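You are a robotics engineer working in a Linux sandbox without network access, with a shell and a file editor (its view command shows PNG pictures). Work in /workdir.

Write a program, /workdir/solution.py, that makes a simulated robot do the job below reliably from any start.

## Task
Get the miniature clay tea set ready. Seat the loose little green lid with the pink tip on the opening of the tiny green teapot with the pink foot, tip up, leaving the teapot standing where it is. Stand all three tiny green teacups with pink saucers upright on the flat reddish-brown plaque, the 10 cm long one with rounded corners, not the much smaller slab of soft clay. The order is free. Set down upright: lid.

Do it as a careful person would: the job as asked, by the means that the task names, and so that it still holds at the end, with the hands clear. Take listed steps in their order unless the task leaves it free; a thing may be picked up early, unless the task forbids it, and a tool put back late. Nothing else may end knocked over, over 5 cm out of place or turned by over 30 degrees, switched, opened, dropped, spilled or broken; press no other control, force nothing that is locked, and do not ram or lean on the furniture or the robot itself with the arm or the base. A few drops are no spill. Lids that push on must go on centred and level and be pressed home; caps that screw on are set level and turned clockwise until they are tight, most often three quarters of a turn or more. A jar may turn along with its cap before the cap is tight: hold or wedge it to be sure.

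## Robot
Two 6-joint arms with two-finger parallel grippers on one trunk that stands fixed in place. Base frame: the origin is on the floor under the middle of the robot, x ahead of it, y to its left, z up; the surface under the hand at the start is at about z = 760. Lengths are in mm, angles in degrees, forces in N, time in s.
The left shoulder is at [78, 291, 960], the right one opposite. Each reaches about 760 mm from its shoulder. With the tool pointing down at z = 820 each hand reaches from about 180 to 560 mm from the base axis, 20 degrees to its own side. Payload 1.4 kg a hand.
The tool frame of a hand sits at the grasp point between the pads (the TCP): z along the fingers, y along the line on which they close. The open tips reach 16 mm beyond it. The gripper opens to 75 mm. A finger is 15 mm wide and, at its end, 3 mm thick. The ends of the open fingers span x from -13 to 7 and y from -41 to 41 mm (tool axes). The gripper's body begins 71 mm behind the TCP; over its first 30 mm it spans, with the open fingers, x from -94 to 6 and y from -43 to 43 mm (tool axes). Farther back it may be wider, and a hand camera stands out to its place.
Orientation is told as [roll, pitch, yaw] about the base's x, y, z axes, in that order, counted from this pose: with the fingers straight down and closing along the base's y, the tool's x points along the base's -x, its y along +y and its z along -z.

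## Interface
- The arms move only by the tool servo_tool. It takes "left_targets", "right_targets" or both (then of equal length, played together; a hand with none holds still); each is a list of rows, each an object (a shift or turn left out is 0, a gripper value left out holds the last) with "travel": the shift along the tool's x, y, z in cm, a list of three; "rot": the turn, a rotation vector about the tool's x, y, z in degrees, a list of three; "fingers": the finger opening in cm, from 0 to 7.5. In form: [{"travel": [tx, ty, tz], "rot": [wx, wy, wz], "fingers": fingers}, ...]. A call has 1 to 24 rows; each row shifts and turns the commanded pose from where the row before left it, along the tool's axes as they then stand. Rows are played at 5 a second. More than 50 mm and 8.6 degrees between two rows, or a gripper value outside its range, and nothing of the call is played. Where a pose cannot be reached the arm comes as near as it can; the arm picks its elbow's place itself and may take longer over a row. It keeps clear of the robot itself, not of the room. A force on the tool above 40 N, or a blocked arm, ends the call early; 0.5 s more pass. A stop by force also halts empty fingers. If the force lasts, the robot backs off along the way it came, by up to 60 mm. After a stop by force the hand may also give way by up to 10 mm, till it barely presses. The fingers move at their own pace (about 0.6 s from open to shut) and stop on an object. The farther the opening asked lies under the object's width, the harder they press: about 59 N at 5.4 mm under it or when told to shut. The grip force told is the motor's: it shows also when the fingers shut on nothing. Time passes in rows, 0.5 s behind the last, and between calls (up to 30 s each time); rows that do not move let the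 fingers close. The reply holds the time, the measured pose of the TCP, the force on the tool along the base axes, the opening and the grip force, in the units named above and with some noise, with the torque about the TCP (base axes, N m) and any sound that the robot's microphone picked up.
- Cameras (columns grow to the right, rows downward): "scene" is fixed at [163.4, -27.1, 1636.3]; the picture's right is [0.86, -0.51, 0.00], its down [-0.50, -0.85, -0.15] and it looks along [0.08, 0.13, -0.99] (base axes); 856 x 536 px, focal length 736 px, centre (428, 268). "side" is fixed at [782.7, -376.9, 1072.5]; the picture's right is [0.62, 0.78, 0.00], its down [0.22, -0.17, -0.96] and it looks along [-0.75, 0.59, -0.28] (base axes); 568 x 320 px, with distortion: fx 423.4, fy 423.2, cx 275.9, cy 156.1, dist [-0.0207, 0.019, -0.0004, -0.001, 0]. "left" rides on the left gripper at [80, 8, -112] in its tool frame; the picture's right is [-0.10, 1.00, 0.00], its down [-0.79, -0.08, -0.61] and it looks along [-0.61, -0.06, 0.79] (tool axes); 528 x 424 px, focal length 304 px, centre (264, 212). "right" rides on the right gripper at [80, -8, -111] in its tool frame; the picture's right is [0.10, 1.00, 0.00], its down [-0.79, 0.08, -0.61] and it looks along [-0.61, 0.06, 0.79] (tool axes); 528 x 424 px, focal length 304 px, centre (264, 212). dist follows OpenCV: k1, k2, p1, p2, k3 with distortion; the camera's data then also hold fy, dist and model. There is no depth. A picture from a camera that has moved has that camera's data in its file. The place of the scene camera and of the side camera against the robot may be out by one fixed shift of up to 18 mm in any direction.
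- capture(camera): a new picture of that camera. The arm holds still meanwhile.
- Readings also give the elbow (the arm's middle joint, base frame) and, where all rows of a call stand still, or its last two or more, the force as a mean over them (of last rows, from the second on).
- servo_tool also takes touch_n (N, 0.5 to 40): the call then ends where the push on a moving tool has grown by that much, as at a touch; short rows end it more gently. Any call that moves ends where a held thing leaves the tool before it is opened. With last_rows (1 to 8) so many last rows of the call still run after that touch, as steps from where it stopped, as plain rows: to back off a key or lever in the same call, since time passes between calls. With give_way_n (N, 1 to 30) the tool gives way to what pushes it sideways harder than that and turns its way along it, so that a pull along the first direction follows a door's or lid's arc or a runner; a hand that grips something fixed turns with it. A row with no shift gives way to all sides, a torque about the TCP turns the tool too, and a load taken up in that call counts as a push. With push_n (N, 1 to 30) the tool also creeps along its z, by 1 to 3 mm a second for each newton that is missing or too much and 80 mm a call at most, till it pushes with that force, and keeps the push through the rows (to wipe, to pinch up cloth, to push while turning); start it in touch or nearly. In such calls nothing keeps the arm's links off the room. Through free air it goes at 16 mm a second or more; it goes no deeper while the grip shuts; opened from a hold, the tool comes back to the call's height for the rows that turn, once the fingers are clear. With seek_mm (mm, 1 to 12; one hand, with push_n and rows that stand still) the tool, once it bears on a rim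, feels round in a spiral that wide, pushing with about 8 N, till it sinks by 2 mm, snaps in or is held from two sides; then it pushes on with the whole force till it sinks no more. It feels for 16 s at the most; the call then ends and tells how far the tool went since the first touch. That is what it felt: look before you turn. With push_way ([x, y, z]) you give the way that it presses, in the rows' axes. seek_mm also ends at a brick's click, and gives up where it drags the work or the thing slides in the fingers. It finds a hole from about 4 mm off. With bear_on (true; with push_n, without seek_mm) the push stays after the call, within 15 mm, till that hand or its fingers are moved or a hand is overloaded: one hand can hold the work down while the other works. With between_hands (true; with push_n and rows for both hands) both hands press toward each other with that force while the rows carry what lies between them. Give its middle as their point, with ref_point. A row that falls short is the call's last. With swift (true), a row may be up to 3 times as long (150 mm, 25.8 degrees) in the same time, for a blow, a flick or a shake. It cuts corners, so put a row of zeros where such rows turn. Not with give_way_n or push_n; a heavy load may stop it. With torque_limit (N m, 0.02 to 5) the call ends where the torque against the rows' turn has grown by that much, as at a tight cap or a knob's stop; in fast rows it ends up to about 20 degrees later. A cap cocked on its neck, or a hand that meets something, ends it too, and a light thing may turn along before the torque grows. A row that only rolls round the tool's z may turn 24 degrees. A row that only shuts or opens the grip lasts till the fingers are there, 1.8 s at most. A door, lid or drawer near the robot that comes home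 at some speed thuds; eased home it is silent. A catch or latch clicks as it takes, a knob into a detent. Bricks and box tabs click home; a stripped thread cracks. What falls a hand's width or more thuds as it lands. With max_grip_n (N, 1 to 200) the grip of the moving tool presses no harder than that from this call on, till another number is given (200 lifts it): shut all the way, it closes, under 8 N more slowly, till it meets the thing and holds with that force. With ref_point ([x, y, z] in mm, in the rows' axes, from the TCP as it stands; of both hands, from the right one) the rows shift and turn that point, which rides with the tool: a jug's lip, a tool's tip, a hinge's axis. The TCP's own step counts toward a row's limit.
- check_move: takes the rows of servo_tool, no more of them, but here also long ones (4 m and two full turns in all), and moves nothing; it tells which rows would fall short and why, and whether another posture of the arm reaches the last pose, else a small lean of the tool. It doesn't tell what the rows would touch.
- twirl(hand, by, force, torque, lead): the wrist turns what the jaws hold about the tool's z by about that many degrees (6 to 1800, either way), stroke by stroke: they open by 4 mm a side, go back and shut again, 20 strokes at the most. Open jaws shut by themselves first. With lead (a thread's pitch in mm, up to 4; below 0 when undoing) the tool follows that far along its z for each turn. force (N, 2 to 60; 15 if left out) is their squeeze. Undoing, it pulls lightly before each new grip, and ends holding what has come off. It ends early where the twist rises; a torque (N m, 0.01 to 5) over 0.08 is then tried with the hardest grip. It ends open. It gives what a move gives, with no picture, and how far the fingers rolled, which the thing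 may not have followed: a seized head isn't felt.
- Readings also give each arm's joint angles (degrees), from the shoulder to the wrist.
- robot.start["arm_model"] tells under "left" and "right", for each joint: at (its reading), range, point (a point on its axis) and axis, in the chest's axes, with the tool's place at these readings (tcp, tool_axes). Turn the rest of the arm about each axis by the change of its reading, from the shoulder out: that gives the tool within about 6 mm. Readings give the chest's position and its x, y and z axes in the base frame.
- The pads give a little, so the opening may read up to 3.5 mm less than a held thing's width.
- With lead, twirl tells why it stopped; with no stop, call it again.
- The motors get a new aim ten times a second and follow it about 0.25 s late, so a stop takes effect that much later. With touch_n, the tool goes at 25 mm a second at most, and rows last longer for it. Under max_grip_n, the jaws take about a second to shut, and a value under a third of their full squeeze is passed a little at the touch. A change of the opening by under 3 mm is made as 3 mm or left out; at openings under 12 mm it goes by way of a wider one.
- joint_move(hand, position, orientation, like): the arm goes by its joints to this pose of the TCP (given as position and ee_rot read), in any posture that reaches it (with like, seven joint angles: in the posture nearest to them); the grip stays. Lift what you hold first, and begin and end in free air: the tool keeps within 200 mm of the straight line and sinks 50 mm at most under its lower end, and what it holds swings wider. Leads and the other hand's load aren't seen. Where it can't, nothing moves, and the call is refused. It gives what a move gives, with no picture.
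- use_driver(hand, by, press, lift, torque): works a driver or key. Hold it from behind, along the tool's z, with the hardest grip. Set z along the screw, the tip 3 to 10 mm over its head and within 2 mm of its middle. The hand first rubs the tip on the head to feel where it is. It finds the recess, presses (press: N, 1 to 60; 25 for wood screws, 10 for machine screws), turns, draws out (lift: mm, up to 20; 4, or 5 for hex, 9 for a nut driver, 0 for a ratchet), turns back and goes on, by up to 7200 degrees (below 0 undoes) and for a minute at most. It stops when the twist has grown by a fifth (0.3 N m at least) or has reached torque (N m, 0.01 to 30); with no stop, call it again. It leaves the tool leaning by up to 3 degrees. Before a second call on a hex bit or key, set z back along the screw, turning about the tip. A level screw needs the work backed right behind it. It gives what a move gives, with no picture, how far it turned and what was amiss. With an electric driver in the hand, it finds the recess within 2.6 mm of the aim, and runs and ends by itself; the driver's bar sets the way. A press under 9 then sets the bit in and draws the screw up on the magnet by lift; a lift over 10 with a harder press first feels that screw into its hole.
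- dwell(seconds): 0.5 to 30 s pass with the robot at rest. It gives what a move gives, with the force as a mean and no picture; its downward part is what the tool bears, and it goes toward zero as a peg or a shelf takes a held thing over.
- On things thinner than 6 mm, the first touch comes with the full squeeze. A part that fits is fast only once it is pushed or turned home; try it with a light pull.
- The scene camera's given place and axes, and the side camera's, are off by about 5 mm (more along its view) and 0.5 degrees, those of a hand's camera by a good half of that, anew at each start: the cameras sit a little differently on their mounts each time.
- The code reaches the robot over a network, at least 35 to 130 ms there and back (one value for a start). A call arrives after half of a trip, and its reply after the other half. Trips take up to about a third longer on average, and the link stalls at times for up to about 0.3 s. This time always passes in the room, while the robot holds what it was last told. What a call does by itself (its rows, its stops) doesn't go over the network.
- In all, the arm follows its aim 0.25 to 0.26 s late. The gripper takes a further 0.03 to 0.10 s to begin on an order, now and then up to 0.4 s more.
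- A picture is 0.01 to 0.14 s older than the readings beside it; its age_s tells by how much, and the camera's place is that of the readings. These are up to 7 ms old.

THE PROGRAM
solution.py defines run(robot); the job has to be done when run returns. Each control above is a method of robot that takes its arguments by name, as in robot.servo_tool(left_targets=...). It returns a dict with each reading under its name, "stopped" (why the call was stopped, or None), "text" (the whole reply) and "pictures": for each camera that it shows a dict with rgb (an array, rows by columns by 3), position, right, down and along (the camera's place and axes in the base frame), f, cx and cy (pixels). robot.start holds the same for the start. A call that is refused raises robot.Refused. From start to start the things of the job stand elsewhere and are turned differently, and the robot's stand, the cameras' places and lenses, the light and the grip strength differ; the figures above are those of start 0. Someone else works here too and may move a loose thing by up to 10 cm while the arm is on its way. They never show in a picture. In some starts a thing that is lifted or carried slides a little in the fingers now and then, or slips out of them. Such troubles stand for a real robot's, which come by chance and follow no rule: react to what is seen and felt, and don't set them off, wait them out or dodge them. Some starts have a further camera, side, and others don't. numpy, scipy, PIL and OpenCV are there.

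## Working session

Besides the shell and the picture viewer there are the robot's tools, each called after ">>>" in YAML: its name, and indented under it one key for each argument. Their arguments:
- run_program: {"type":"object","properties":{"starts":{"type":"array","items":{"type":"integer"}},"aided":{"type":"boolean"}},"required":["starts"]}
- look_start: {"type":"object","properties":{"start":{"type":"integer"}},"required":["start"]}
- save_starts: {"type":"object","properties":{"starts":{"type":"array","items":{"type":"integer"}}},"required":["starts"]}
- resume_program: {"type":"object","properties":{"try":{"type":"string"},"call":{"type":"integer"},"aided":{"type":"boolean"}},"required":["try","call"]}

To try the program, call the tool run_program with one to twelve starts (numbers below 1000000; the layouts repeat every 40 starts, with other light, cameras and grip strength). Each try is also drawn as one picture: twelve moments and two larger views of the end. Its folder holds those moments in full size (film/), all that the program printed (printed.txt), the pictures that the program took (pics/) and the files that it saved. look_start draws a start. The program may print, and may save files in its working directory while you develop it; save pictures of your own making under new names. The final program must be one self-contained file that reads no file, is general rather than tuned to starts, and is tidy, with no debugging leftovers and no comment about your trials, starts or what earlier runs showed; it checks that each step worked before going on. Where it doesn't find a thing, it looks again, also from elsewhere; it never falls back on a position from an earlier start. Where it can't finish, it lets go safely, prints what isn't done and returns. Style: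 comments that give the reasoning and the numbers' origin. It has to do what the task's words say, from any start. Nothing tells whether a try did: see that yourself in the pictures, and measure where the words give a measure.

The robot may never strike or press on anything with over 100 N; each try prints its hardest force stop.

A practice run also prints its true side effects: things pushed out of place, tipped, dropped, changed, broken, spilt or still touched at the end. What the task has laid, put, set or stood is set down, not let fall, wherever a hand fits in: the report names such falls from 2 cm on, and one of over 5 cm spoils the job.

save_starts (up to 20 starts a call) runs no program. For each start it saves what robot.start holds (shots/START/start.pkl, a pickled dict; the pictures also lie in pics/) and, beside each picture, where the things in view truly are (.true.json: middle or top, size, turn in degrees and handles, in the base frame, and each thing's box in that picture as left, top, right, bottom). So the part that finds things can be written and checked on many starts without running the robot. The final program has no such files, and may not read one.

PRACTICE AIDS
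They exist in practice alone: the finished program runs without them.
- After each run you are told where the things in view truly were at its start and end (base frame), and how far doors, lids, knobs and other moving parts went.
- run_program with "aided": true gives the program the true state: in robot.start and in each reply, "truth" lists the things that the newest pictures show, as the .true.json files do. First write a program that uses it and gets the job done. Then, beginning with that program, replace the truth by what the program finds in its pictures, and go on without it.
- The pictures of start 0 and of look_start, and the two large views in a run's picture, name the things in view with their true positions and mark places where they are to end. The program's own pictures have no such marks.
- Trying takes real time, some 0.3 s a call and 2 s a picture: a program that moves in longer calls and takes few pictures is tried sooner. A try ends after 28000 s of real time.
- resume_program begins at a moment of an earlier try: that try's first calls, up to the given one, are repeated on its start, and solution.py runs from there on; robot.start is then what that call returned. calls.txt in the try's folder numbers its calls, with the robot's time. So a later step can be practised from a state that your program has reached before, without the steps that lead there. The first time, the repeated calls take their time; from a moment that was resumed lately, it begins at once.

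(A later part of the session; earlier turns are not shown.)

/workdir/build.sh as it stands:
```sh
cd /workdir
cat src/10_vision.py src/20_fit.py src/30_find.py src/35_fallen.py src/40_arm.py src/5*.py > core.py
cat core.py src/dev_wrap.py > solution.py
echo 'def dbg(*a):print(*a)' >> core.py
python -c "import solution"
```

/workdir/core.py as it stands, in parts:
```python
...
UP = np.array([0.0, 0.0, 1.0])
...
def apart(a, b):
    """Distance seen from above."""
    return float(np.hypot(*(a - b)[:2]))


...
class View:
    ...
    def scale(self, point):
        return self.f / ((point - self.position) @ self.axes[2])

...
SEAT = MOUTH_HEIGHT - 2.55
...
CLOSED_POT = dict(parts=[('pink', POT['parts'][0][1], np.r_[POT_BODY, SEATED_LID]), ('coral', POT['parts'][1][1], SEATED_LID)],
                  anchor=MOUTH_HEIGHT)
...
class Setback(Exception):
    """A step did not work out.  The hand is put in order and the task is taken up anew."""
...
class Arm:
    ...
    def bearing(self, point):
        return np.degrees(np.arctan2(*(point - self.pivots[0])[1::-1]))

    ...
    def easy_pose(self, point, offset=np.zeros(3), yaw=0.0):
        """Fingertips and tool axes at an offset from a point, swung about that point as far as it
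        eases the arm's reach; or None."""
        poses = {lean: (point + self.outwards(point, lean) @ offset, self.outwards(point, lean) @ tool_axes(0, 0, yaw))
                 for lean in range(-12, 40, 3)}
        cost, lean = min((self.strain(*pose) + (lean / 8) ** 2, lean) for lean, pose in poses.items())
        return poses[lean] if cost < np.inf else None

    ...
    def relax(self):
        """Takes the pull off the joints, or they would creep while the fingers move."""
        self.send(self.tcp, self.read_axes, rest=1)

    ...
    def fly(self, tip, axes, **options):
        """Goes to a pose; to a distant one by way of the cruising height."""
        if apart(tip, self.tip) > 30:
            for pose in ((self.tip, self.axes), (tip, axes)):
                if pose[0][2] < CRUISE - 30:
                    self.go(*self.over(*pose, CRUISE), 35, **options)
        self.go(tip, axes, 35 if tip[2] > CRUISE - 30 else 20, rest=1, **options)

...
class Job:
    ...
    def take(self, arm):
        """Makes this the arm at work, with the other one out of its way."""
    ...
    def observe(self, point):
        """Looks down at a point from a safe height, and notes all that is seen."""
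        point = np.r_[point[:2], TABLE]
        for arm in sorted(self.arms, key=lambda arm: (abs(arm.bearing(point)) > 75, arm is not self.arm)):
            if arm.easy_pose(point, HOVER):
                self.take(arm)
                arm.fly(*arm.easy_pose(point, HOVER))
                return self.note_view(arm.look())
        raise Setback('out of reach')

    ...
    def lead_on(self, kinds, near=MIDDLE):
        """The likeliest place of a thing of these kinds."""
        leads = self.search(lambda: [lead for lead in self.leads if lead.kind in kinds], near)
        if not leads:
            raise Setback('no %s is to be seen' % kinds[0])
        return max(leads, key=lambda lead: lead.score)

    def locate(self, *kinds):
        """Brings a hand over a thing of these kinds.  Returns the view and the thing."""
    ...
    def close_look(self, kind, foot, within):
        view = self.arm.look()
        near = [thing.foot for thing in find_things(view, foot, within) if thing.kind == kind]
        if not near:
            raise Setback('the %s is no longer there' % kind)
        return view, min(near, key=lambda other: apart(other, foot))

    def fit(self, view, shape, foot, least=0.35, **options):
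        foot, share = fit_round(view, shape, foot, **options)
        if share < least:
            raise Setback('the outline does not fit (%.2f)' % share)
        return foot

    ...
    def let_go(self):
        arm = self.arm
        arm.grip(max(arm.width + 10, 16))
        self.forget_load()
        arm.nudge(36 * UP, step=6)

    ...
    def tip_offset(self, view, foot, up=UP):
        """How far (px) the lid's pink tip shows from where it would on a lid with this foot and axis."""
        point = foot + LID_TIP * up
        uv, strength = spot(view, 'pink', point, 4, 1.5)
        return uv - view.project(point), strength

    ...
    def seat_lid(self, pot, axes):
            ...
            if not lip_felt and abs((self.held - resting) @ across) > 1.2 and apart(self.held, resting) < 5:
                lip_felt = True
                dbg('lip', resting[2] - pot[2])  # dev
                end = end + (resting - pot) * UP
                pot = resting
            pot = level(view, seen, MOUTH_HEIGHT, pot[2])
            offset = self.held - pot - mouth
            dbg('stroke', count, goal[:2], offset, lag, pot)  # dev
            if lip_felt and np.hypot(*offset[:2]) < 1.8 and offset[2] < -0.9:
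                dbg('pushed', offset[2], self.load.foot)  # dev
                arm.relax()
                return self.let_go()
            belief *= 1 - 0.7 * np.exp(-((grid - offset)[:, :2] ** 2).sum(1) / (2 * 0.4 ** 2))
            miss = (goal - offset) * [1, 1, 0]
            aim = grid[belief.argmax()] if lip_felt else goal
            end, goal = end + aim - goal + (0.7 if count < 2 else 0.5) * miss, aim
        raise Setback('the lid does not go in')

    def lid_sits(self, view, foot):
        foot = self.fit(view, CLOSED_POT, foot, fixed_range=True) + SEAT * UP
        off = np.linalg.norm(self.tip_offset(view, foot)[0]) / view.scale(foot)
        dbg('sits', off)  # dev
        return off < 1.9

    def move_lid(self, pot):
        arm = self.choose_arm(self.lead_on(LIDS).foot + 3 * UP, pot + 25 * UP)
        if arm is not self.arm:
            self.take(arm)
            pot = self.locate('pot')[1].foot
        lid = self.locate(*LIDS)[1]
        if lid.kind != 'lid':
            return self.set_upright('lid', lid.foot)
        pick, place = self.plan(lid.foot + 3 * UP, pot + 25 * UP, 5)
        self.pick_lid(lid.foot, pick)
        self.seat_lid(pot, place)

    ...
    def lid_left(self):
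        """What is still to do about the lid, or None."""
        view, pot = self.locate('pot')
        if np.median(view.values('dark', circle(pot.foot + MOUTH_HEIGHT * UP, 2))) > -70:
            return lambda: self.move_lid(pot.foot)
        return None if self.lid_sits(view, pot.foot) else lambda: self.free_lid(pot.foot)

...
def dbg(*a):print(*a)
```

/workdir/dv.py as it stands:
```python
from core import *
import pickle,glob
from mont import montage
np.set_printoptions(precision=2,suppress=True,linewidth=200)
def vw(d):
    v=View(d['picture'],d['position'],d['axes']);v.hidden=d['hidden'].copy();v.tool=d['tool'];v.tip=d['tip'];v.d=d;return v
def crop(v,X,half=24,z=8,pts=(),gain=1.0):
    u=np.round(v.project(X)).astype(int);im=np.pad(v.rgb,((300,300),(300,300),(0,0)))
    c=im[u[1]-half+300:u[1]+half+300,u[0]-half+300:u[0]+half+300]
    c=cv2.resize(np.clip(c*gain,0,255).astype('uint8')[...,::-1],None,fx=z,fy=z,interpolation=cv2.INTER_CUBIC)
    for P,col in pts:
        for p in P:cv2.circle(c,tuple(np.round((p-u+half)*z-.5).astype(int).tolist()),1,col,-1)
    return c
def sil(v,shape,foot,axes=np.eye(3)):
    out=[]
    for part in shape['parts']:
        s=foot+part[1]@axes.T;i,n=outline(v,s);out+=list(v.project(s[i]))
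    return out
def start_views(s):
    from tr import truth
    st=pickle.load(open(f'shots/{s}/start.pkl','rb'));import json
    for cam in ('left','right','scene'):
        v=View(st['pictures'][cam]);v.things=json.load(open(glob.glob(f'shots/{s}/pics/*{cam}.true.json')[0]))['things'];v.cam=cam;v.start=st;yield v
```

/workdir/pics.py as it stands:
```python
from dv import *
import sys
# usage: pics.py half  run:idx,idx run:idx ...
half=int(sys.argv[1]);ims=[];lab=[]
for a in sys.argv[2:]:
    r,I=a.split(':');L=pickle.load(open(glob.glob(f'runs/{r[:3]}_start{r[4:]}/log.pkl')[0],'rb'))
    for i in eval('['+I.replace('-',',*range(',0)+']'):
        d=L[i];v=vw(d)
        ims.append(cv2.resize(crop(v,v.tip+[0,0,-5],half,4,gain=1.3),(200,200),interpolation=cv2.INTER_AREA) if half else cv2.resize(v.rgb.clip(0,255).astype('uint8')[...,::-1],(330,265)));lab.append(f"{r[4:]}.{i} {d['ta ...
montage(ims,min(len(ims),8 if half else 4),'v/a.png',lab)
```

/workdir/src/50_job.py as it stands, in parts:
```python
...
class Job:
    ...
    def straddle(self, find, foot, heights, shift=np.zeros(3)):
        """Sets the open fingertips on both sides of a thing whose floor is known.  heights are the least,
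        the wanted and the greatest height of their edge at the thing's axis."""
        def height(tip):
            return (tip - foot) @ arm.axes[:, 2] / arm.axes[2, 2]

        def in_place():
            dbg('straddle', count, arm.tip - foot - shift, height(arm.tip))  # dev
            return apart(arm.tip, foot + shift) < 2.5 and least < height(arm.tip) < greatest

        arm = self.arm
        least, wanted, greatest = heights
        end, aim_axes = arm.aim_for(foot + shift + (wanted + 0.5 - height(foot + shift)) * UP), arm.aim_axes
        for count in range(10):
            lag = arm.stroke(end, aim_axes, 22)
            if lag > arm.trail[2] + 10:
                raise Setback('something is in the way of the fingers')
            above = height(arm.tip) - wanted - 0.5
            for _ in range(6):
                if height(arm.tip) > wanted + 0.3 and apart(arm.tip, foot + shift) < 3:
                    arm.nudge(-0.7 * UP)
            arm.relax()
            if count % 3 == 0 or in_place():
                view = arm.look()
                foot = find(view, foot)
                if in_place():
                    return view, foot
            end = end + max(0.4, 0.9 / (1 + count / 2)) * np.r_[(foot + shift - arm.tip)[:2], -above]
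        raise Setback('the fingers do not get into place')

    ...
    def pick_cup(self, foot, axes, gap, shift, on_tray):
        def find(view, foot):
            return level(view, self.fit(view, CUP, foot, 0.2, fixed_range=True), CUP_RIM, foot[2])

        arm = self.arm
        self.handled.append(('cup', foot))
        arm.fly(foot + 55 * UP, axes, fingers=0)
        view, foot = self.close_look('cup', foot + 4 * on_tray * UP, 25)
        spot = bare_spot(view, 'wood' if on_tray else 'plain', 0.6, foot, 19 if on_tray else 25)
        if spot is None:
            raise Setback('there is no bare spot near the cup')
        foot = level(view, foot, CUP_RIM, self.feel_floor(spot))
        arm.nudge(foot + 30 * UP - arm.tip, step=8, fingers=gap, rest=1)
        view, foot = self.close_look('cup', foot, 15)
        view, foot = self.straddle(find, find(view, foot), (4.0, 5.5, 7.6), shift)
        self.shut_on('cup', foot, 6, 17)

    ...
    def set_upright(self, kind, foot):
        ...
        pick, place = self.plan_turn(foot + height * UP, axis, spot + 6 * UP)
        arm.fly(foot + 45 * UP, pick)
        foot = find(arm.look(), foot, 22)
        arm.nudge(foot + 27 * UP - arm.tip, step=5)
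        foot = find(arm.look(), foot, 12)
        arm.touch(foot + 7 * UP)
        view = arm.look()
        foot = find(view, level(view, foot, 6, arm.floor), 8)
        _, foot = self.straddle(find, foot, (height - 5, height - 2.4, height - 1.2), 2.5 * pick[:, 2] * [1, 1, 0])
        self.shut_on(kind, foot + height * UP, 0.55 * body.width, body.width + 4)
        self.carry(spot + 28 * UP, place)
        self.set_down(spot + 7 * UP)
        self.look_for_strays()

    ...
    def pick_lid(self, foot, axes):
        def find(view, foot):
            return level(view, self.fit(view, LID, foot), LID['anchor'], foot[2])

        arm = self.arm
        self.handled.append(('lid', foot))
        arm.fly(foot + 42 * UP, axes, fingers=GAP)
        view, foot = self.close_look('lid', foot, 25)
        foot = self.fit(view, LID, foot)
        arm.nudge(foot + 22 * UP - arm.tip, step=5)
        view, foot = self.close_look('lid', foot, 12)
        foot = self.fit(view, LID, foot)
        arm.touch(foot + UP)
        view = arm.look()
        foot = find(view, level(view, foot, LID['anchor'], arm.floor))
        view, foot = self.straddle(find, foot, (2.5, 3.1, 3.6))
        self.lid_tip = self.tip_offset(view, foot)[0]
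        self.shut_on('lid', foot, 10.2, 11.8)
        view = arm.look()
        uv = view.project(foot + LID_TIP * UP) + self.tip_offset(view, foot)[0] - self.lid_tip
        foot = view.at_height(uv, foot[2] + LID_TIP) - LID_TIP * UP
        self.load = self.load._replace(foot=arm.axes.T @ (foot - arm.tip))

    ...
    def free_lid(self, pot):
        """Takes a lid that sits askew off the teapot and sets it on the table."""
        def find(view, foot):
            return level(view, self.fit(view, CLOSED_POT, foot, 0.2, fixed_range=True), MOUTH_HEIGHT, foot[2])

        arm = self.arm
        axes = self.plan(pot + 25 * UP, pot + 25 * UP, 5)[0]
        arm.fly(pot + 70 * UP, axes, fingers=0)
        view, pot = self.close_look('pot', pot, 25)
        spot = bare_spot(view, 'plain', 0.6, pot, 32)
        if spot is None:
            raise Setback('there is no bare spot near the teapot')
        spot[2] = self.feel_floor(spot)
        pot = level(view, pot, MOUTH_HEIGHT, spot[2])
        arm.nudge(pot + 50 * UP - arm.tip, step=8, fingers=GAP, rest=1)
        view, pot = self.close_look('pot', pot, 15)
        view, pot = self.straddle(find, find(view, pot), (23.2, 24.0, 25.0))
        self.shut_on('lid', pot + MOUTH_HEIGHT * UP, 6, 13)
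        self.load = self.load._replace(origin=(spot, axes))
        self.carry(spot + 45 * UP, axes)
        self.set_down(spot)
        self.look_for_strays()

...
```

```bash
cd /workdir && for f in runs/02[6-9]*/dbg.txt runs/03*/dbg.txt; do echo -n "$(echo $f | cut -c6-16) "; python - $f <<'E'
import sys,re
o=[]
for l in open(sys.argv[1]):
    w=l.split()
    if w[2]=='stroke' and '[' in l:
        v=[float(x) for x in re.findall(r'\[([^\]]*)\]',l)[1].split()]; o.append('(%.1f|%.2f)'%((v[0]**2+v[1]**2)**.5,v[2]))
    if w[2]=='sits': o.append('S'+w[3])
print(' '.join(o[:16]))
E
done; cut -c1-170 runs/031_start58/dbg.txt | grep -E "turn|tilt|shut|SETB|strays|DROP|placed|text"; echo;  cut -c1-170 runs/031_start70/dbg.txt | grep -E "turn|tilt|shut|SETB|strays|DROP|placed|text|floor"
```

```text
026_start44 (0.1|-2.19) (2.3|0.00) (2.0|0.96) (0.9|-0.10) (2.1|-0.01) (0.1|-1.51) S1.00
026_start48 (3.3|0.00) (1.0|-0.02) (0.2|-2.23) S0.72
026_start49 (3.0|0.00) (1.0|0.25) (0.8|-2.24) S0.43
026_start51 (3.9|0.00) (0.2|-2.29) S0.58
026_start52 (1.6|0.31) (3.3|0.00) (1.1|-2.58) S0.65
026_start53 (1.8|0.00) (0.1|-2.22) S1.13
026_start56 (2.8|0.00) (0.4|-1.82) S0.42
026_start58 (2.8|0.00) (0.7|-2.48) S0.70
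026_start59 (1.9|0.00) (1.1|-2.35) S0.42
026_start70 (2.3|0.00) (1.3|1.05) (1.7|3.39) (1.0|1.93) (0.7|1.86) (0.1|0.50) (0.4|0.47) (2.3|2.68) (2.7|2.64) (1.9|2.01) (3.0|-0.13) (1.1|-2.37) S0.82
027_start48 
027_start49 
027_start53 
027_start56 
027_start58 
027_start59 
028_start59 028_start70 
030_start48 (2.7|0.00) (0.8|0.01) (0.6|-2.18) S0.75 S0.87
030_start53 
030_start58 (2.5|0.00) (0.5|-2.14) S0.33 S1.23
031_start44 (1.4|0.00) (0.2|-0.76) (2.2|0.37) (1.1|0.15) (2.5|0.44) (0.9|0.11) (4.5|0.15) (1.1|0.18) (0.6|-1.00) S1.23 S2.97 S3.45 S3.64 S3.22 S3.71 S3.37
031_start53 (2.9|0.00) (1.0|0.05) (0.6|-1.89) S1.08 S3.59
031_start58 (2.6|0.00) (0.7|-2.21) S0.71 S0.59
031_start70 (3.5|0.00) (1.8|-0.04) (0.6|-0.14) (1.5|-0.12) (0.2|-0.08) (0.2|-2.51) S0.73 S0.72
 16    53 shut 10.70 [ 1.89 -0.68  3.76]
 17    61 DROP lid
 17    61 SETBACK dropped on purpose
 17    66    tilt teapot lid (373.0, 202.0, 765.0) 115
 17    66 strays [[358.0, 204.0]]
 22    82 turn 118.00 150.00 35.47 32 330.00 -32 -67.50
 26   105 shut 10.70 [ 2.09 -2.1  -1.58]
 26   126    tilt teapot lid (345.0, 178.0, 767.0) 54
 26   126 strays [[329.0, 181.0]]
 32   143 turn 54.00 140.00 6.68 32 320.00 -22.00 7.50
 37   173 shut 10.70 [ 0.45  0.18 -2.39]
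 37   192 strays [[370.0, 170.0]]
 43   217 shut 10.70 [ 1.97 -0.74  3.6 ]
 50   245 placed 0
 56   286 shut 9.90 [-0.47 -0.69  4.49]
 56   295 DROP cup
 56   295 SETBACK dropped on purpose
 56   302    tilt teacup wit (381.0, 0.0, 766.0) 103
 56   302 strays [[358.0, -2.0], [446.0, -115.0], [457.0, 162.0]]
 57   306 placed 0
 62   340 shut 9.30 [-0.28  0.18  5.53]
 62   349 DROP cup
 62   349 SETBACK dropped on purpose
 62   356    tilt teacup wit (385.0, -1.0, 766.0) 103
 62   356    tilt teacup wit (371.0, -8.0, 766.0) 106
 62   356 strays [[361.0, -5.0], [446.0, -115.0], [457.0, 162.0]]
 63   360 placed 0
 68   393 shut 9.30 [-1.25 -0.73  4.93]
 70   413 placed 1
 82   451 turn 105.00 -20.00 41.62 0 -20.00 32 45.00
 84   465    tilt teacup wit (386.0, -1.0, 766.0) 103
 84   465    tilt teacup wit (373.0, -9.0, 767.0) 115
 85   471    tilt teacup wit (371.0, -7.0, 766.0) 107
 86   473 shut 14.80 [ 0.92 -0.35 -2.39]
 86   495    tilt teacup wit (406.0, 53.0, 766.0) 103
 86   495    tilt teacup wit (369.0, -1.0, 766.0) 106
 86   495 strays [[306.0, 21.0], [348.0, -6.0], [384.0, 54.0], [446.0, -115.0], [456.0, 162.0]]
 87   498 placed 1
 91   511 turn 105.00 20.00 35.54 -18 20.00 32 37.50
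 93   522    tilt teacup wit (369.0, 4.0, 766.0) 107
 95   530 shut 1.70 [-1.66 -3.73  3.04]
 95   532 SETBACK the grip is 1.7 mm wide
 95   539    tilt teacup wit (370.0, -3.0, 766.0) 106
 95   539 strays [[304.0, 74.0], [351.0, -2.0], [384.0, 54.0], [447.0, -114.0], [457.0, 162.0]]
 96   542 placed 1
100   555 turn 105.00 -70.00 40.88 0 -70.00 32 37.50
105   585 shut 14.50 [-0.45  2.05 -1.96]
105   609    tilt teacup wit (352.0, -27.0, 766.0) 106
105   609 strays [[303.0, 74.0], [332.0, -31.0], [384.0, 54.0], [446.0, -115.0], [456.0, 162.0]]
106   612 placed 1
110   625 turn 105.00 40.00 29.77 -32 40.00 32 37.50
112   636    tilt teacup wit (349.0, -24.0, 766.0) 106
114   644 shut 14.20 [ 0.98 -0.63 -1.55]
114   666 strays [[309.0, -50.0], [303.0, 74.0], [384.0, 54.0], [446.0, -115.0], [456.0, 162.0]]
115   669 placed 1
120   703 shut 9.60 [-1.11 -1.    4.71]
122   723 placed 2
126   737 turn 105.00 50.00 28.87 -32 50.00 32 -90.00
128   748    tilt teacup wit (401.0, 56.0, 766.0) 103
130   757 shut 14.50 [-0.79 -0.79 -3.33]
130   782 strays [[300.0, 17.0], [303.0, 74.0], [383.0, 121.0], [446.0, -115.0], [458.0, 162.0], [480.0, 59.0]]
131   785 placed 2
136   817 shut 9.90 [0.45 0.61 6.32]
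138   837 placed 3
140   843 placed 3

 16    54 shut 10.70 [-0.47  0.19  1.93]
 17    62 DROP lid
 17    62 SETBACK dropped on purpose
 17    68    tilt teapot lid (467.0, 267.0, 767.0) 54
 17    68 strays [[477.0, 252.0]]
 23    85 turn 54.00 100.00 7.66 -27 100.00 27.00 75.00
 27   104 shut 9.90 [ 2.64 -0.24 -1.33]
 27   124 strays [[482.0, 215.0]]
 33   150 shut 10.70 [ 2.12 -0.08  3.46]
 44   200 placed 0
 47   221 floor 1.93
 50   239 shut 9.20 [1.44 0.41 6.25]
 50   248 DROP cup
 50   248 SETBACK dropped on purpose
 50   256    tilt teacup wit (454.0, 31.0, 767.0) 106
 50   256 strays [[466.0, 10.0], [599.0, 288.0]]
 51   259 placed 0
 53   274 floor 1.61
 56   291 shut 10.30 [-0.52 -0.39  5.2 ]
 56   300 DROP cup
 56   300 SETBACK dropped on purpose
 56   307 strays [[468.0, 10.0], [468.0, -81.0]]
 57   310 placed 0
 59   325 floor 1.37
 62   343 shut 9.70 [-2.34  0.21  4.96]
 64   362 placed 1
 66   378 floor 2.11
 69   396 shut 9.40 [0.53 1.37 7.48]
 69   401    tilt teacup wit (389.0, 137.0, 790.0) 26
 71   417 placed 2
 76   437 turn 105.00 170.00 32.38 32 350.00 -32 60.00
 80   458 shut 13.70 [ 2.07  0.14 -1.06]
 80   478 strays [[392.0, 118.0], [385.0, 56.0], [455.0, 45.0], [487.0, -5.0], [599.0, 288.0], [543.0, 104.0], [572.0, 87.0]]
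 81   481 placed 2
 83   495 floor 1.32
 85   508 shut 9.00 [ 1.05 -3.05  5.44]
 87   527 placed 3
 89   534 placed 3Traceback (most recent call last):
  File "<stdin>", line 5, in <module>
IndexError: list index out of range
```

```bash
cd /workdir && python - <<'E'
def sub(f,a,b):
    s=open(f).read(); assert s.count(a)==1,(f,a,s.count(a)); open(f,'w').write(s.replace(a,b))
J='src/50_job.py'
sub(J,"key=lambda arm: (abs(arm.bearing(point)) > 75, arm is not self.arm)):","key=lambda arm: (abs(arm.bearing(point)) > 75, apart(point, arm.pivots[0]) > 610, arm is not self.arm)):")
sub(J,"offset[2] < -0.9:","offset[2] < -0.6:")
s=open(J).read()
a=s.index('    def lid_sits('); b=s.index('    def move_lid(')
s=s[:a]+'''    def lid_sits(self, pot):
        """Whether the lid's tip stands over the middle of the teapot, seen from close by."""
        arm = self.arm
        arm.fly(*arm.easy_pose(pot, 70 * UP, arm.bearing(pot)) or (arm.tip, arm.axes))
        view, pot = self.close_look('pot', pot, 30)
        foot = self.fit(view, CLOSED_POT, pot, 0.25, fixed_range=True) + SEAT * UP
        off = np.linalg.norm(self.tip_offset(view, foot)[0]) / view.scale(foot)
        dbg('sits', off)  # dev
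        return off < 1.9

'''+s[b:]
s=s.replace('''        view, pot = self.locate('pot')
        if np.median''','''        pot = self.lead_on(['pot'])
        self.take(min(self.arms, key=lambda arm: apart(pot.foot, arm.pivots[0])))
        view, pot = self.locate('pot')
        if np.median''').replace("self.lid_sits(view, pot.foot)","self.lid_sits(pot.foot)")
open(J,'w').write(s)
open('src/dev_cock.py','w').write('''

_past, COCK = Job.look_past_lid, [0, 0]
_press = Arm.press
def press(self, *a):
    _press(self, *a)
    COCK[0] = sys._getframe(1).f_code.co_name == 'seat_lid'
Arm.press = press
def look_past_lid(self):
    view = _past(self)
    if COCK[0] and COCK[1] < 2:
        COCK[0] = 0; COCK[1] += 1
        self.arm.relax(); self.let_go()
        raise Setback('released on purpose')
    return view
Job.look_past_lid = look_past_lid
Job.cups_left = lambda self: None
''')
E
sh build.sh && cat core.py src/dev_wrap.py src/dev_cock.py > solution.py
```

```text
(no output)
```

>>> run_program:
  starts: [53,58,44,49]
  aided: true

```text
start 53: the program ran to its end; ended at 385 s after 284 calls; force stops 0; side effects: none; picture: runs/032_start53/film.png
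truly, at the start (base frame, mm): clay teapot lid middle [402.0, 251.0, 766.0], turned -139.0 degrees; clay teapot middle [483.0, 247.0, 771.0], turned -86.0 degrees; clay teacup with pressed-on saucer middle [533.0, -69.0, 770.0], turned 7.0 degrees; clay base plaque top [380.0, 100.0, 766.0], turned -90.0 degrees; clay teacup with pressed-on saucer middle [515.0, -36.0, 769.0], turned -128.0 degrees; clay teacup with pressed-on saucer middle [525.0, 5.0, 769.0], turned -119.0 degrees; clay base plaque middle [380.0, 100.0, 763.0], turned -90.0 degrees; orange clay figurine middle [512.0, 117.0, 779.0], turned -90.0 degrees; clay ox middle [540.0, 123.0, 787.0], turned -90.0 degrees; clay watermelon half middle [583.0, 124.0, 800.0], turned -90.0 degrees; clay watermelon half middle [580.0, 114.0, 800.0], turned -90.0 degrees; clay watermelon middle [584.0, 102.0, 804.0], turned -90.0 degrees; clay strawberry middle [598.0, 121.0, 801.0], turned -90.0 degrees; clay fruit cart middle [596.0, 111.0, 780.0], turned -90.0 degrees; clay orange middle [609.0, 122.0, 803.0], turned -90.0 degrees; small wooden tray middle [515.0, -35.0, 764.0], turned -90.0 degrees
truly, at the end (base frame, mm): clay teapot lid middle [481.0, 251.0, 786.0], turned -45.0 degrees; clay teapot middle [481.0, 249.0, 771.0], turned -86.0 degrees; clay teacup with pressed-on saucer middle [533.0, -69.0, 770.0], turned 7.0 degrees; clay base plaque top [380.0, 100.0, 766.0], turned -90.0 degrees; clay teacup with pressed-on saucer middle [515.0, -36.0, 769.0], turned -128.0 degrees; clay teacup with pressed-on saucer middle [525.0, 5.0, 769.0], turned -119.0 degrees; banding wheel plate middle [340.0, -530.0, 814.0], turned to -0.0 degrees (shut 0.0, open 360.0); clay plum middle [509.0, -310.0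, 773.0], turned -40.0 degrees; clay lemon middle [509.0, -276.0, 773.0], turned -90.0 degrees; clay flatbread middle [509.0, -240.0, 769.0], turned -90.0 degrees; clay pail middle [551.0, -322.0, 777.0], turned -90.0 degrees; clay cooking pot middle [549.0, -286.0, 774.0], turned -90.0 degrees; clay plate middle [507.0, -202.0, 769.0], turned -90.0 degrees; clay water pitcher middle [553.0, -252.0, 776.0], turned -90.0 degrees; clay plate middle [507.0, -168.0, 769.0], turned -90.0 degrees; clay griddle middle [547.0, -210.0, 770.0], turned -110.0 degrees
truly, parts that move: clay house door turns from 0 (shut) to 100 (open) degrees: 38 at the start, 38 to 38 on the way, 38 at the end; banding wheel plate turns from 0 (shut) to 360 (open) degrees: -0 at the start, -0 to -0 on the way, -0 at the end
lid True cups True
70 pictures; released on purpose; released on purpose

start 58: the program ran to its end; ended at 393 s after 287 calls; force stops 0; side effects: none; picture: runs/032_start58/film.png
truly, at the start (base frame, mm): clay teapot lid middle [370.0, 210.0, 766.0], turned 33.0 degrees; clay teapot middle [481.0, 157.0, 771.0], turned 10.0 degrees; clay teacup with pressed-on saucer middle [448.0, -125.0, 770.0], turned 91.0 degrees; clay base plaque top [330.0, 50.0, 766.0], turned -90.0 degrees; clay teacup with pressed-on saucer middle [465.0, -86.0, 769.0], turned -128.0 degrees; clay teacup with pressed-on saucer middle [449.0, -44.0, 769.0], turned -157.0 degrees; clay base plaque middle [330.0, 50.0, 763.0], turned -90.0 degrees; clay plate middle [457.0, -218.0, 769.0], turned -90.0 degrees; small wooden tray middle [465.0, -85.0, 764.0], turned -90.0 degrees; orange clay figurine middle [462.0, 67.0, 779.0], turned -90.0 degrees; clay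 plate middle [457.0, -252.0, 769.0], turned -90.0 degrees; clay cooking stove middle [493.0, -212.0, 774.0], turned -82.0 degrees; clay ox middle [489.0, 73.0, 787.0], turned -90.0 degrees; clay flatbread middle [459.0, -290.0, 769.0], turned -90.0 degrees; clay griddle middle [497.0, -260.0, 770.0], turned -110.0 degrees; clay watermelon half middle [533.0, 74.0, 800.0], turned -90.0 degrees
truly, at the end (base frame, mm): clay teapot lid middle [478.0, 157.0, 786.0], turned 158.0 degrees; clay teapot middle [480.0, 157.0, 771.0], turned 9.0 degrees; clay teacup with pressed-on saucer middle [448.0, -125.0, 770.0], turned 91.0 degrees; clay base plaque top [330.0, 50.0, 766.0], turned -90.0 degrees; clay teacup with pressed-on saucer middle [465.0, -86.0, 769.0], turned -128.0 degrees; clay teacup with pressed-on saucer middle [449.0, -44.0, 769.0], turned -157.0 degrees; clay plum middle [459.0, -360.0, 773.0], turned -40.0 degrees; clay lemon middle [459.0, -326.0, 773.0], turned -90.0 degrees; clay flatbread middle [459.0, -290.0, 769.0], turned -90.0 degrees; clay pail middle [501.0, -372.0, 777.0], turned -90.0 degrees; clay cooking pot middle [499.0, -336.0, 774.0], turned -90.0 degrees; clay plate middle [457.0, -252.0, 769.0], turned -90.0 degrees; clay water pitcher middle [503.0, -302.0, 776.0], turned -90.0 degrees; banding wheel plate middle [290.0, -580.0, 814.0], turned to -0.0 degrees (shut 0.0, open 360.0); clay plate middle [457.0, -218.0, 769.0], turned -90.0 degrees; clay griddle middle [497.0, -260.0, 770.0], turned -110.0 degrees
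truly, parts that move: clay house door turns from 0 (shut) to 100 (open) degrees: 38 at the start, 38 to 38 on the way, 38 at the end; banding wheel plate turns from 0 (shut) to 360 (open) degrees: -0 at the start, -0 to -0 on the way, -0 at the end
lid True cups True
70 pictures; released on purpose; released on purpose

start 44: the program ran to its end; ended at 215 s after 166 calls; force stops 0; side effects: none; picture: runs/032_start44/film.png
truly, at the start (base frame, mm): clay teapot lid middle [406.0, 313.0, 766.0], turned -166.0 degrees; clay teapot middle [563.0, 164.0, 771.0], turned -169.0 degrees; clay teacup with pressed-on saucer middle [503.0, -121.0, 770.0], turned -80.0 degrees; clay base plaque top [380.0, 50.0, 766.0], turned -90.0 degrees; clay teacup with pressed-on saucer middle [515.0, -86.0, 769.0], turned -128.0 degrees; clay teacup with pressed-on saucer middle [495.0, -45.0, 769.0], turned 51.0 degrees; clay base plaque middle [380.0, 50.0, 763.0], turned -90.0 degrees; orange clay figurine middle [512.0, 67.0, 779.0], turned -90.0 degrees; clay ox middle [539.0, 73.0, 787.0], turned -90.0 degrees; clay watermelon half middle [583.0, 74.0, 800.0], turned -90.0 degrees; clay watermelon half middle [580.0, 64.0, 800.0], turned -90.0 degrees; blue clay figurine middle [635.0, 234.0, 782.0], turned -90.0 degrees; clay watermelon middle [584.0, 52.0, 804.0], turned -90.0 degrees; clay strawberry middle [598.0, 71.0, 801.0], turned -90.0 degrees; clay doll middle [644.0, 217.0, 784.0], turned -90.0 degrees; clay fruit cart middle [596.0, 61.0, 780.0], turned -90.0 degrees
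truly, at the end (base frame, mm): clay teapot lid middle [566.0, 166.0, 786.0], turned -34.0 degrees; clay teapot middle [563.0, 165.0, 771.0], turned -167.0 degrees; clay teacup with pressed-on saucer middle [503.0, -121.0, 770.0], turned -80.0 degrees; clay base plaque top [380.0, 50.0, 766.0], turned -90.0 degrees; clay teacup with pressed-on saucer middle [515.0, -86.0, 769.0], turned -128.0 degrees; clay teacup with pressed-on saucer middle [495.0, -45.0, 769.0], turned 51.0 degrees; clay plum middle [509.0, -360.0, 773.0], turned -40.0 degrees; clay lemon middle [509.0, -326.0, 773.0], turned -90.0 degrees; banding wheel plate middle [340.0, -580.0, 814.0], turned to -0.0 degrees (shut 0.0, open 360.0); clay flatbread middle [509.0, -290.0, 769.0], turned -90.0 degrees; clay plate middle [507.0, -252.0, 769.0], turned -90.0 degrees; clay cooking pot middle [549.0, -336.0, 774.0], turned -90.0 degrees; clay pail middle [551.0, -372.0, 777.0], turned -90.0 degrees; banding wheel middle [340.0, -580.0, 778.0], turned -90.0 degrees; clay water pitcher middle [553.0, -302.0, 776.0], turned -90.0 degrees; clay plate middle [507.0, -218.0, 769.0], turned -90.0 degrees
truly, parts that move: banding wheel plate turns from 0 (shut) to 360 (open) degrees: -0 at the start, -0 to -0 on the way, -0 at the end; clay house door turns from 0 (shut) to 100 (open) degrees: 38 at the start, 38 to 38 on the way, 38 at the end
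lid True cups True
41 pictures; released on purpose; released on purpose

start 49: the program ran to its end; ended at 319 s after 236 calls; force stops 0; side effects: none; picture: runs/032_start49/film.png
truly, at the start (base frame, mm): clay teapot lid middle [289.0, 124.0, 766.0], turned -97.0 degrees; clay teapot middle [469.0, 253.0, 771.0], turned -148.0 degrees; clay teacup with pressed-on saucer middle [431.0, -121.0, 770.0], turned 41.0 degrees; clay base plaque top [280.0, 50.0, 766.0], turned -90.0 degrees; clay teacup with pressed-on saucer middle [415.0, -86.0, 769.0], turned -128.0 degrees; clay teacup with pressed-on saucer middle [408.0, -41.0, 769.0], turned -161.0 degrees; small wooden tray middle [415.0, -85.0, 764.0], turned -90.0 degrees; clay plate middle [407.0, -218.0, 769.0], turned -90.0 degrees; orange clay figurine middle [412.0, 67.0, 779.0], turned -90.0 degrees; clay ox middle [439.0, 74.0, 787.0], turned -90.0 degrees; clay cooking stove middle [443.0, -212.0, 774.0], turned -82.0 degrees; clay base plaque middle [280.0, 50.0, 763.0], turned -90.0 degrees; clay watermelon half middle [483.0, 74.0, 800.0], turned -90.0 degrees; clay plate middle [407.0, -252.0, 769.0], turned -90.0 degrees; clay watermelon half middle [480.0, 64.0, 800.0], turned -90.0 degrees; clay watermelon middle [484.0, 53.0, 804.0], turned -90.0 degrees
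truly, at the end (base frame, mm): clay teapot lid middle [469.0, 254.0, 786.0], turned -42.0 degrees; clay teapot middle [466.0, 253.0, 771.0], turned -147.0 degrees; clay teacup with pressed-on saucer middle [431.0, -121.0, 770.0], turned 41.0 degrees; clay base plaque top [280.0, 50.0, 766.0], turned -90.0 degrees; clay teacup with pressed-on saucer middle [415.0, -86.0, 769.0], turned -128.0 degrees; clay teacup with pressed-on saucer middle [408.0, -41.0, 769.0], turned -161.0 degrees; clay plum middle [409.0, -360.0, 773.0], turned -40.0 degrees; clay lemon middle [409.0, -326.0, 773.0], turned -90.0 degrees; clay flatbread middle [409.0, -290.0, 769.0], turned -90.0 degrees; clay pail middle [451.0, -372.0, 777.0], turned -90.0 degrees; clay cooking pot middle [449.0, -336.0, 774.0], turned -90.0 degrees; clay water pitcher middle [453.0, -302.0, 776.0], turned -90.0 degrees; clay plate middle [407.0, -252.0, 769.0], turned -90.0 degrees; clay griddle middle [447.0, -260.0, 770.0], turned -110.0 degrees; display board middle [465.0, -290.0, 764.0], turned -90.0 degrees; clay plate middle [407.0, -218.0, 769.0], turned -90.0 degrees
truly, parts that move: clay house door turns from 0 (shut) to 100 (open) degrees: 38 at the start, 38 to 38 on the way, 38 at the end
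lid True cups True
58 pictures; released on purpose; released on purpose
```

```bash
cd /workdir && for s in 53 58 44 49; do echo == $s; cut -c1-150 runs/032_start$s/dbg.txt | grep -v -E "straddle|press|slide|match|calib|plan " | head -45; done
```

```text
== 53
 16    56 shut 10.60 [ 0.29 -0.62  2.43]
 20    74 SETBACK released on purpose
 20    80    tilt teapot lid (482.0, 248.0, 787.0) 32
 20    80 strays [[491.0, 251.0]]
 22    84 sits 3.16
 23    97 floor 0.43
 26   116 shut 9.90 [-0.9  -0.39  1.72]
 26   133 strays [[453.0, 240.0]]
 33   161 shut 10.60 [ 0.83 -0.01  3.13]
 34   163 detour [ 0. 35.  0.] 0 10.00 6.50
 37   180 SETBACK released on purpose
 37   186 strays [[488.0, 251.0]]
 39   191 sits 3.09
 40   204 floor 0.22
 43   227 shut 9.90 [-0.26  0.3   1.44]
 43   244    tilt teapot lid (443.0, 236.0, 766.0) 55
 43   244 strays [[449.0, 240.0]]
 48   259 turn 54.00 -110.00 5.96 -27 -110.00 27.00 52.50
 52   284 shut 10.60 [ 0.01  1.76 -2.57]
 52   306 strays [[433.0, 261.0]]
 59   338 shut 10.90 [-1.59 -0.25  2.37]
 60   340 detour [ 0. 35.  0.] 0 6.00 5.50
 63   353 lip 0.46
 63   353 stroke 0 [0.84 2.03] [2.49 3.15 0.  ] 9.18 [480.46 248.38 759.54]
 64   358 stroke 1 [0. 0.] [ 1.49 -0.45 -0.25] 9.00 [480.59 248.49 759.54]
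 65   363 stroke 2 [0. 0.] [ 0.33 -0.6   0.35] 9.07 [481.07 248.21 759.54]
 66   369 stroke 3 [-0.1  0.1] [-0.36  0.36 -2.09] 6.60 [480.94 248.21 759.54]
 66   369 pushed -2.09 [-1.17  0.03  2.77]
 68   377 sits 0.25
 70   381 sits 0.21
== 58
 17    61 shut 10.70 [-0.6  -0.23  3.01]
 18    63 detour [24.75 24.75  0.  ] 0 7.00 5.50
 21    81 SETBACK released on purpose
 21    87    tilt teapot lid (479.0, 156.0, 787.0) 33
 21    87 strays [[457.0, 163.0]]
 23    92 sits 3.27
 24   105 floor -0.29
 27   130 shut 9.60 [ 0.93 -0.64  3.21]
 27   131 detour [24.75 24.75  0.  ] 0 8.00 4.50
 27   148 strays [[460.0, 206.0]]
 39   220 shut 10.70 [-0.53  0.11  3.34]
 40   222 detour [24.75 24.75  0.  ] 0 7.00 4.50
 43   239 SETBACK released on purpose
 43   245    tilt teapot lid (479.0, 156.0, 787.0) 35
 43   245 strays [[458.0, 162.0]]
 45   250 sits 3.59
 46   263 floor 0.19
 49   281 shut 9.60 [-0.05 -0.1   2.42]
 49   299 strays [[461.0, 120.0]]
 61   356 shut 11.00 [-0.69  1.62  3.23]
 62   358 detour [ 24.75 -24.75   0.  ] 0 5.00 3.50
 65   371 lip -0.21
 65   371 stroke 0 [0.  2.2] [0.25 2.02 0.  ] 9.17 [476.1  157.99 759.34]
 66   377 stroke 1 [0. 0.] [ 0.54 -0.57 -2.06] 7.42 [476.76 157.73 759.34]
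 66   377 pushed -2.06 [ 0.09 -0.33  2.87]
 68   385 sits 0.28
 70   389 sits 0.23
== 44
 17    65 shut 10.70 [0.48 0.55 2.42]
 21    84 SETBACK released on purpose
 21    92    tilt teapot lid (567.0, 165.0, 787.0) 28
 21    92 strays [[559.0, 161.0]]
 23    97 sits 3.55
 24   108 floor 2.81
 27   128 shut 10.60 [-1.04  1.01  1.89]
 27   129 detour [-24.75  24.75   0.  ] 0 28.00 11.50
 27   147 strays [[562.0, 202.0]]
 33   177 shut 10.90 [0.03 0.59 2.28]
 37   194 SETBACK released on purpose
 37   202 strays []
 39   207 sits 1.37
 41   211 sits 1.43
== 49
 16    57 shut 10.60 [0.28 0.19 3.14]
 20    77 SETBACK released on purpose
 20    82 strays [[466.0, 255.0]]
 22    87 sits 3.62
 23   101 floor 0.63
 26   119 shut 10.00 [-0.75  1.2   2.28]
 26   138 strays [[473.0, 296.0]]
 32   164 shut 10.60 [0.84 0.06 3.49]
 36   182 SETBACK released on purpose
 36   188    tilt teapot lid (470.0, 254.0, 787.0) 35
 36   188 strays [[466.0, 257.0]]
 38   192 sits 3.56
 39   206 floor -0.86
 42   235 shut 10.00 [ 1.08 -0.99  2.62]
 42   252 strays [[431.0, 262.0]]
 48   279 shut 10.60 [-0.1  -0.37  3.26]
 52   292 lip -0.13
 52   292 stroke 0 [-1.1   1.91] [-0.17  2.53  0.  ] 9.36 [467.13 251.57 758.97]
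 53   297 stroke 1 [0. 0.] [-0.03  0.84 -0.48] 9.07 [467.53 251.61 758.97]
 53   303    tilt teapot lid (469.0, 254.0, 787.0) 12
 54   303 stroke 2 [ 0.  -0.1] [ 1.15  0.19 -1.76] 8.00 [466.48 251.2  758.97]
 54   303 pushed -1.76 [0.23 0.25 3.  ]
 56   312 sits 0.84
 58   316 sits 0.85
```

```bash
cd /workdir && grep -E "straddle|plan|shut" runs/032_start58/dbg.txt | cut -c1-100 | sed -n 1,60p; python - <<'E'
import pickle
L=pickle.load(open('runs/032_start44/log.pkl','rb'))
print([t for t in L[-1]['truth'] if 'teapot' in t['name']])
E
python pics.py 22 032_44:22,38,40 032_53:21,67 032_49:21,55 032_58:67
```

```text
 12    34 plan left 4.29 8 -22.50 -7.50
 16    52 straddle 0 [ 1.86 -0.32  2.62] 2.33
 16    58 straddle 1 [-0.36  0.03  3.01] 3.06
 17    58 straddle 1 [0.08 0.19 2.83] 2.83
 17    61 shut 10.70 [-0.6  -0.23  3.01]
 23    92 plan left 6.11 8 -7.50 -7.50
 26   116 straddle 0 [ 0.29 -0.27 22.  ] 21.94
 26   122 straddle 1 [ 1.45 -0.04 23.31] 23.08
 26   127 straddle 2 [ 1.03  0.12 24.81] 24.65
 27   127 straddle 2 [ 1.08 -0.33 24.58] 24.40
 27   130 shut 9.60 [ 0.93 -0.64  3.21]
 29   153 plan left 5.11 8 -37.50 0.00
 33   174 straddle 0 [ 2.71 -0.    2.65] 2.27
 33   180 straddle 1 [-1.22 -0.31  2.44] 2.58
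 34   180 straddle 1 [-0.13 -0.48  2.38] 2.36
 34   185 straddle 2 [-0.22  0.12  2.64] 2.68
 35   185 straddle 2 [ 0.46 -0.42  2.49] 2.40
 36   190 straddle 3 [-0.68  0.13  1.99] 2.10
 36   197 straddle 4 [-0.6  -0.03  2.24] 2.31
 36   202 straddle 5 [-2.4  -0.33  2.74] 3.03
 37   202 straddle 5 [-1.53  0.06  2.27] 2.48
 38   207 straddle 6 [ 2.73 -0.12  3.38] 2.98
 38   212 straddle 7 [-1.38  0.59  3.64] 3.87
 38   217 straddle 8 [-0.52  0.48  3.34] 3.45
 39   217 straddle 8 [ 0.35 -0.07  3.11] 3.06
 39   220 shut 10.70 [-0.53  0.11  3.34]
 45   250 plan left 5.03 8 0.00 0.00
 48   273 straddle 0 [ 4.14  2.68 24.  ] 23.35
 48   279 straddle 1 [ 0.12 -0.1  24.02] 24.00
 49   279 straddle 1 [ 0.06 -0.16 23.82] 23.81
 49   281 shut 9.60 [-0.05 -0.1   2.42]
 53   309 plan left 5.97 8 -75.00 0.00
 57   330 straddle 0 [2.74 0.08 2.14] 1.99
 57   335 straddle 1 [ 0.33 -0.67  2.72] 2.61
 58   335 straddle 1 [ 1.77 -1.1   2.75] 2.48
 58   342 straddle 2 [-2.08  1.34  2.32] 2.64
 59   342 straddle 2 [-0.73  0.17  2.13] 2.20
 60   348 straddle 3 [ 0.16 -0.7   0.94] 0.83
 60   353 straddle 4 [-0.84  0.91  3.23] 3.41
 61   353 straddle 4 [0.68 0.49 2.86] 2.89
 61   356 shut 11.00 [-0.69  1.62  3.23]
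[{'name': 'clay teapot lid', 'centre': [566.0, 166.0, 786.0], 'size': [12.0, 12.0, 13.0], 'yaw': -34.0, 'tilt': 0, 'foot_top_z': [779.0, 792.0]}, {'name': 'clay teapot', 'centre': [563.0, 165.0, 771.0], 'size': [34.0, 24.0, 23.0], 'yaw': -167.0, 'tilt': 0, 'foot_top_z': [760.0, 783.0]}]
```

View /workdir/v/a.png

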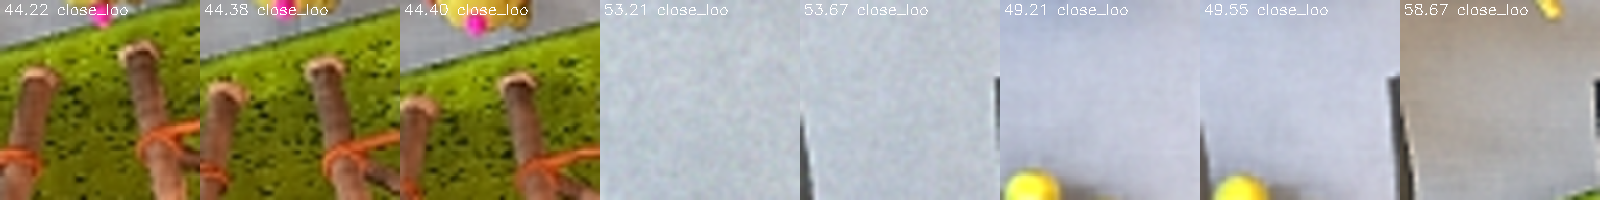

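```bash
cd /workdir && python - <<'E'
def sub(f,a,b):
    s=open(f).read(); assert s.count(a)==1,(f,a,s.count(a)); open(f,'w').write(s.replace(a,b))
J='src/50_job.py'
sub(J,"(wanted + 0.5 - height(foot + shift))","(wanted - height(foot + shift))")
sub(J,"above = height(arm.tip) - wanted - 0.5","above = height(arm.tip) - wanted\n            dbg('   raw', above)  # dev")
sub(J,"if height(arm.tip) > wanted + 0.3 and","if height(arm.tip) > greatest and")
sub(J,"(4.0, 5.5, 7.6)","(4.0, 5.8, 7.2)")
sub(J,"(2.5, 3.1, 3.6)","(2.5, 3.2, 3.6)")
sub(J,"(height - 5, height - 2.4, height - 1.2)","(height - 5, height - 2.2, height - 1.2)")
sub(J,"(23.2, 24.0, 25.0)","(23.2, 24.2, 25.0)")
E
sh build.sh
```

```text
(no output)
```

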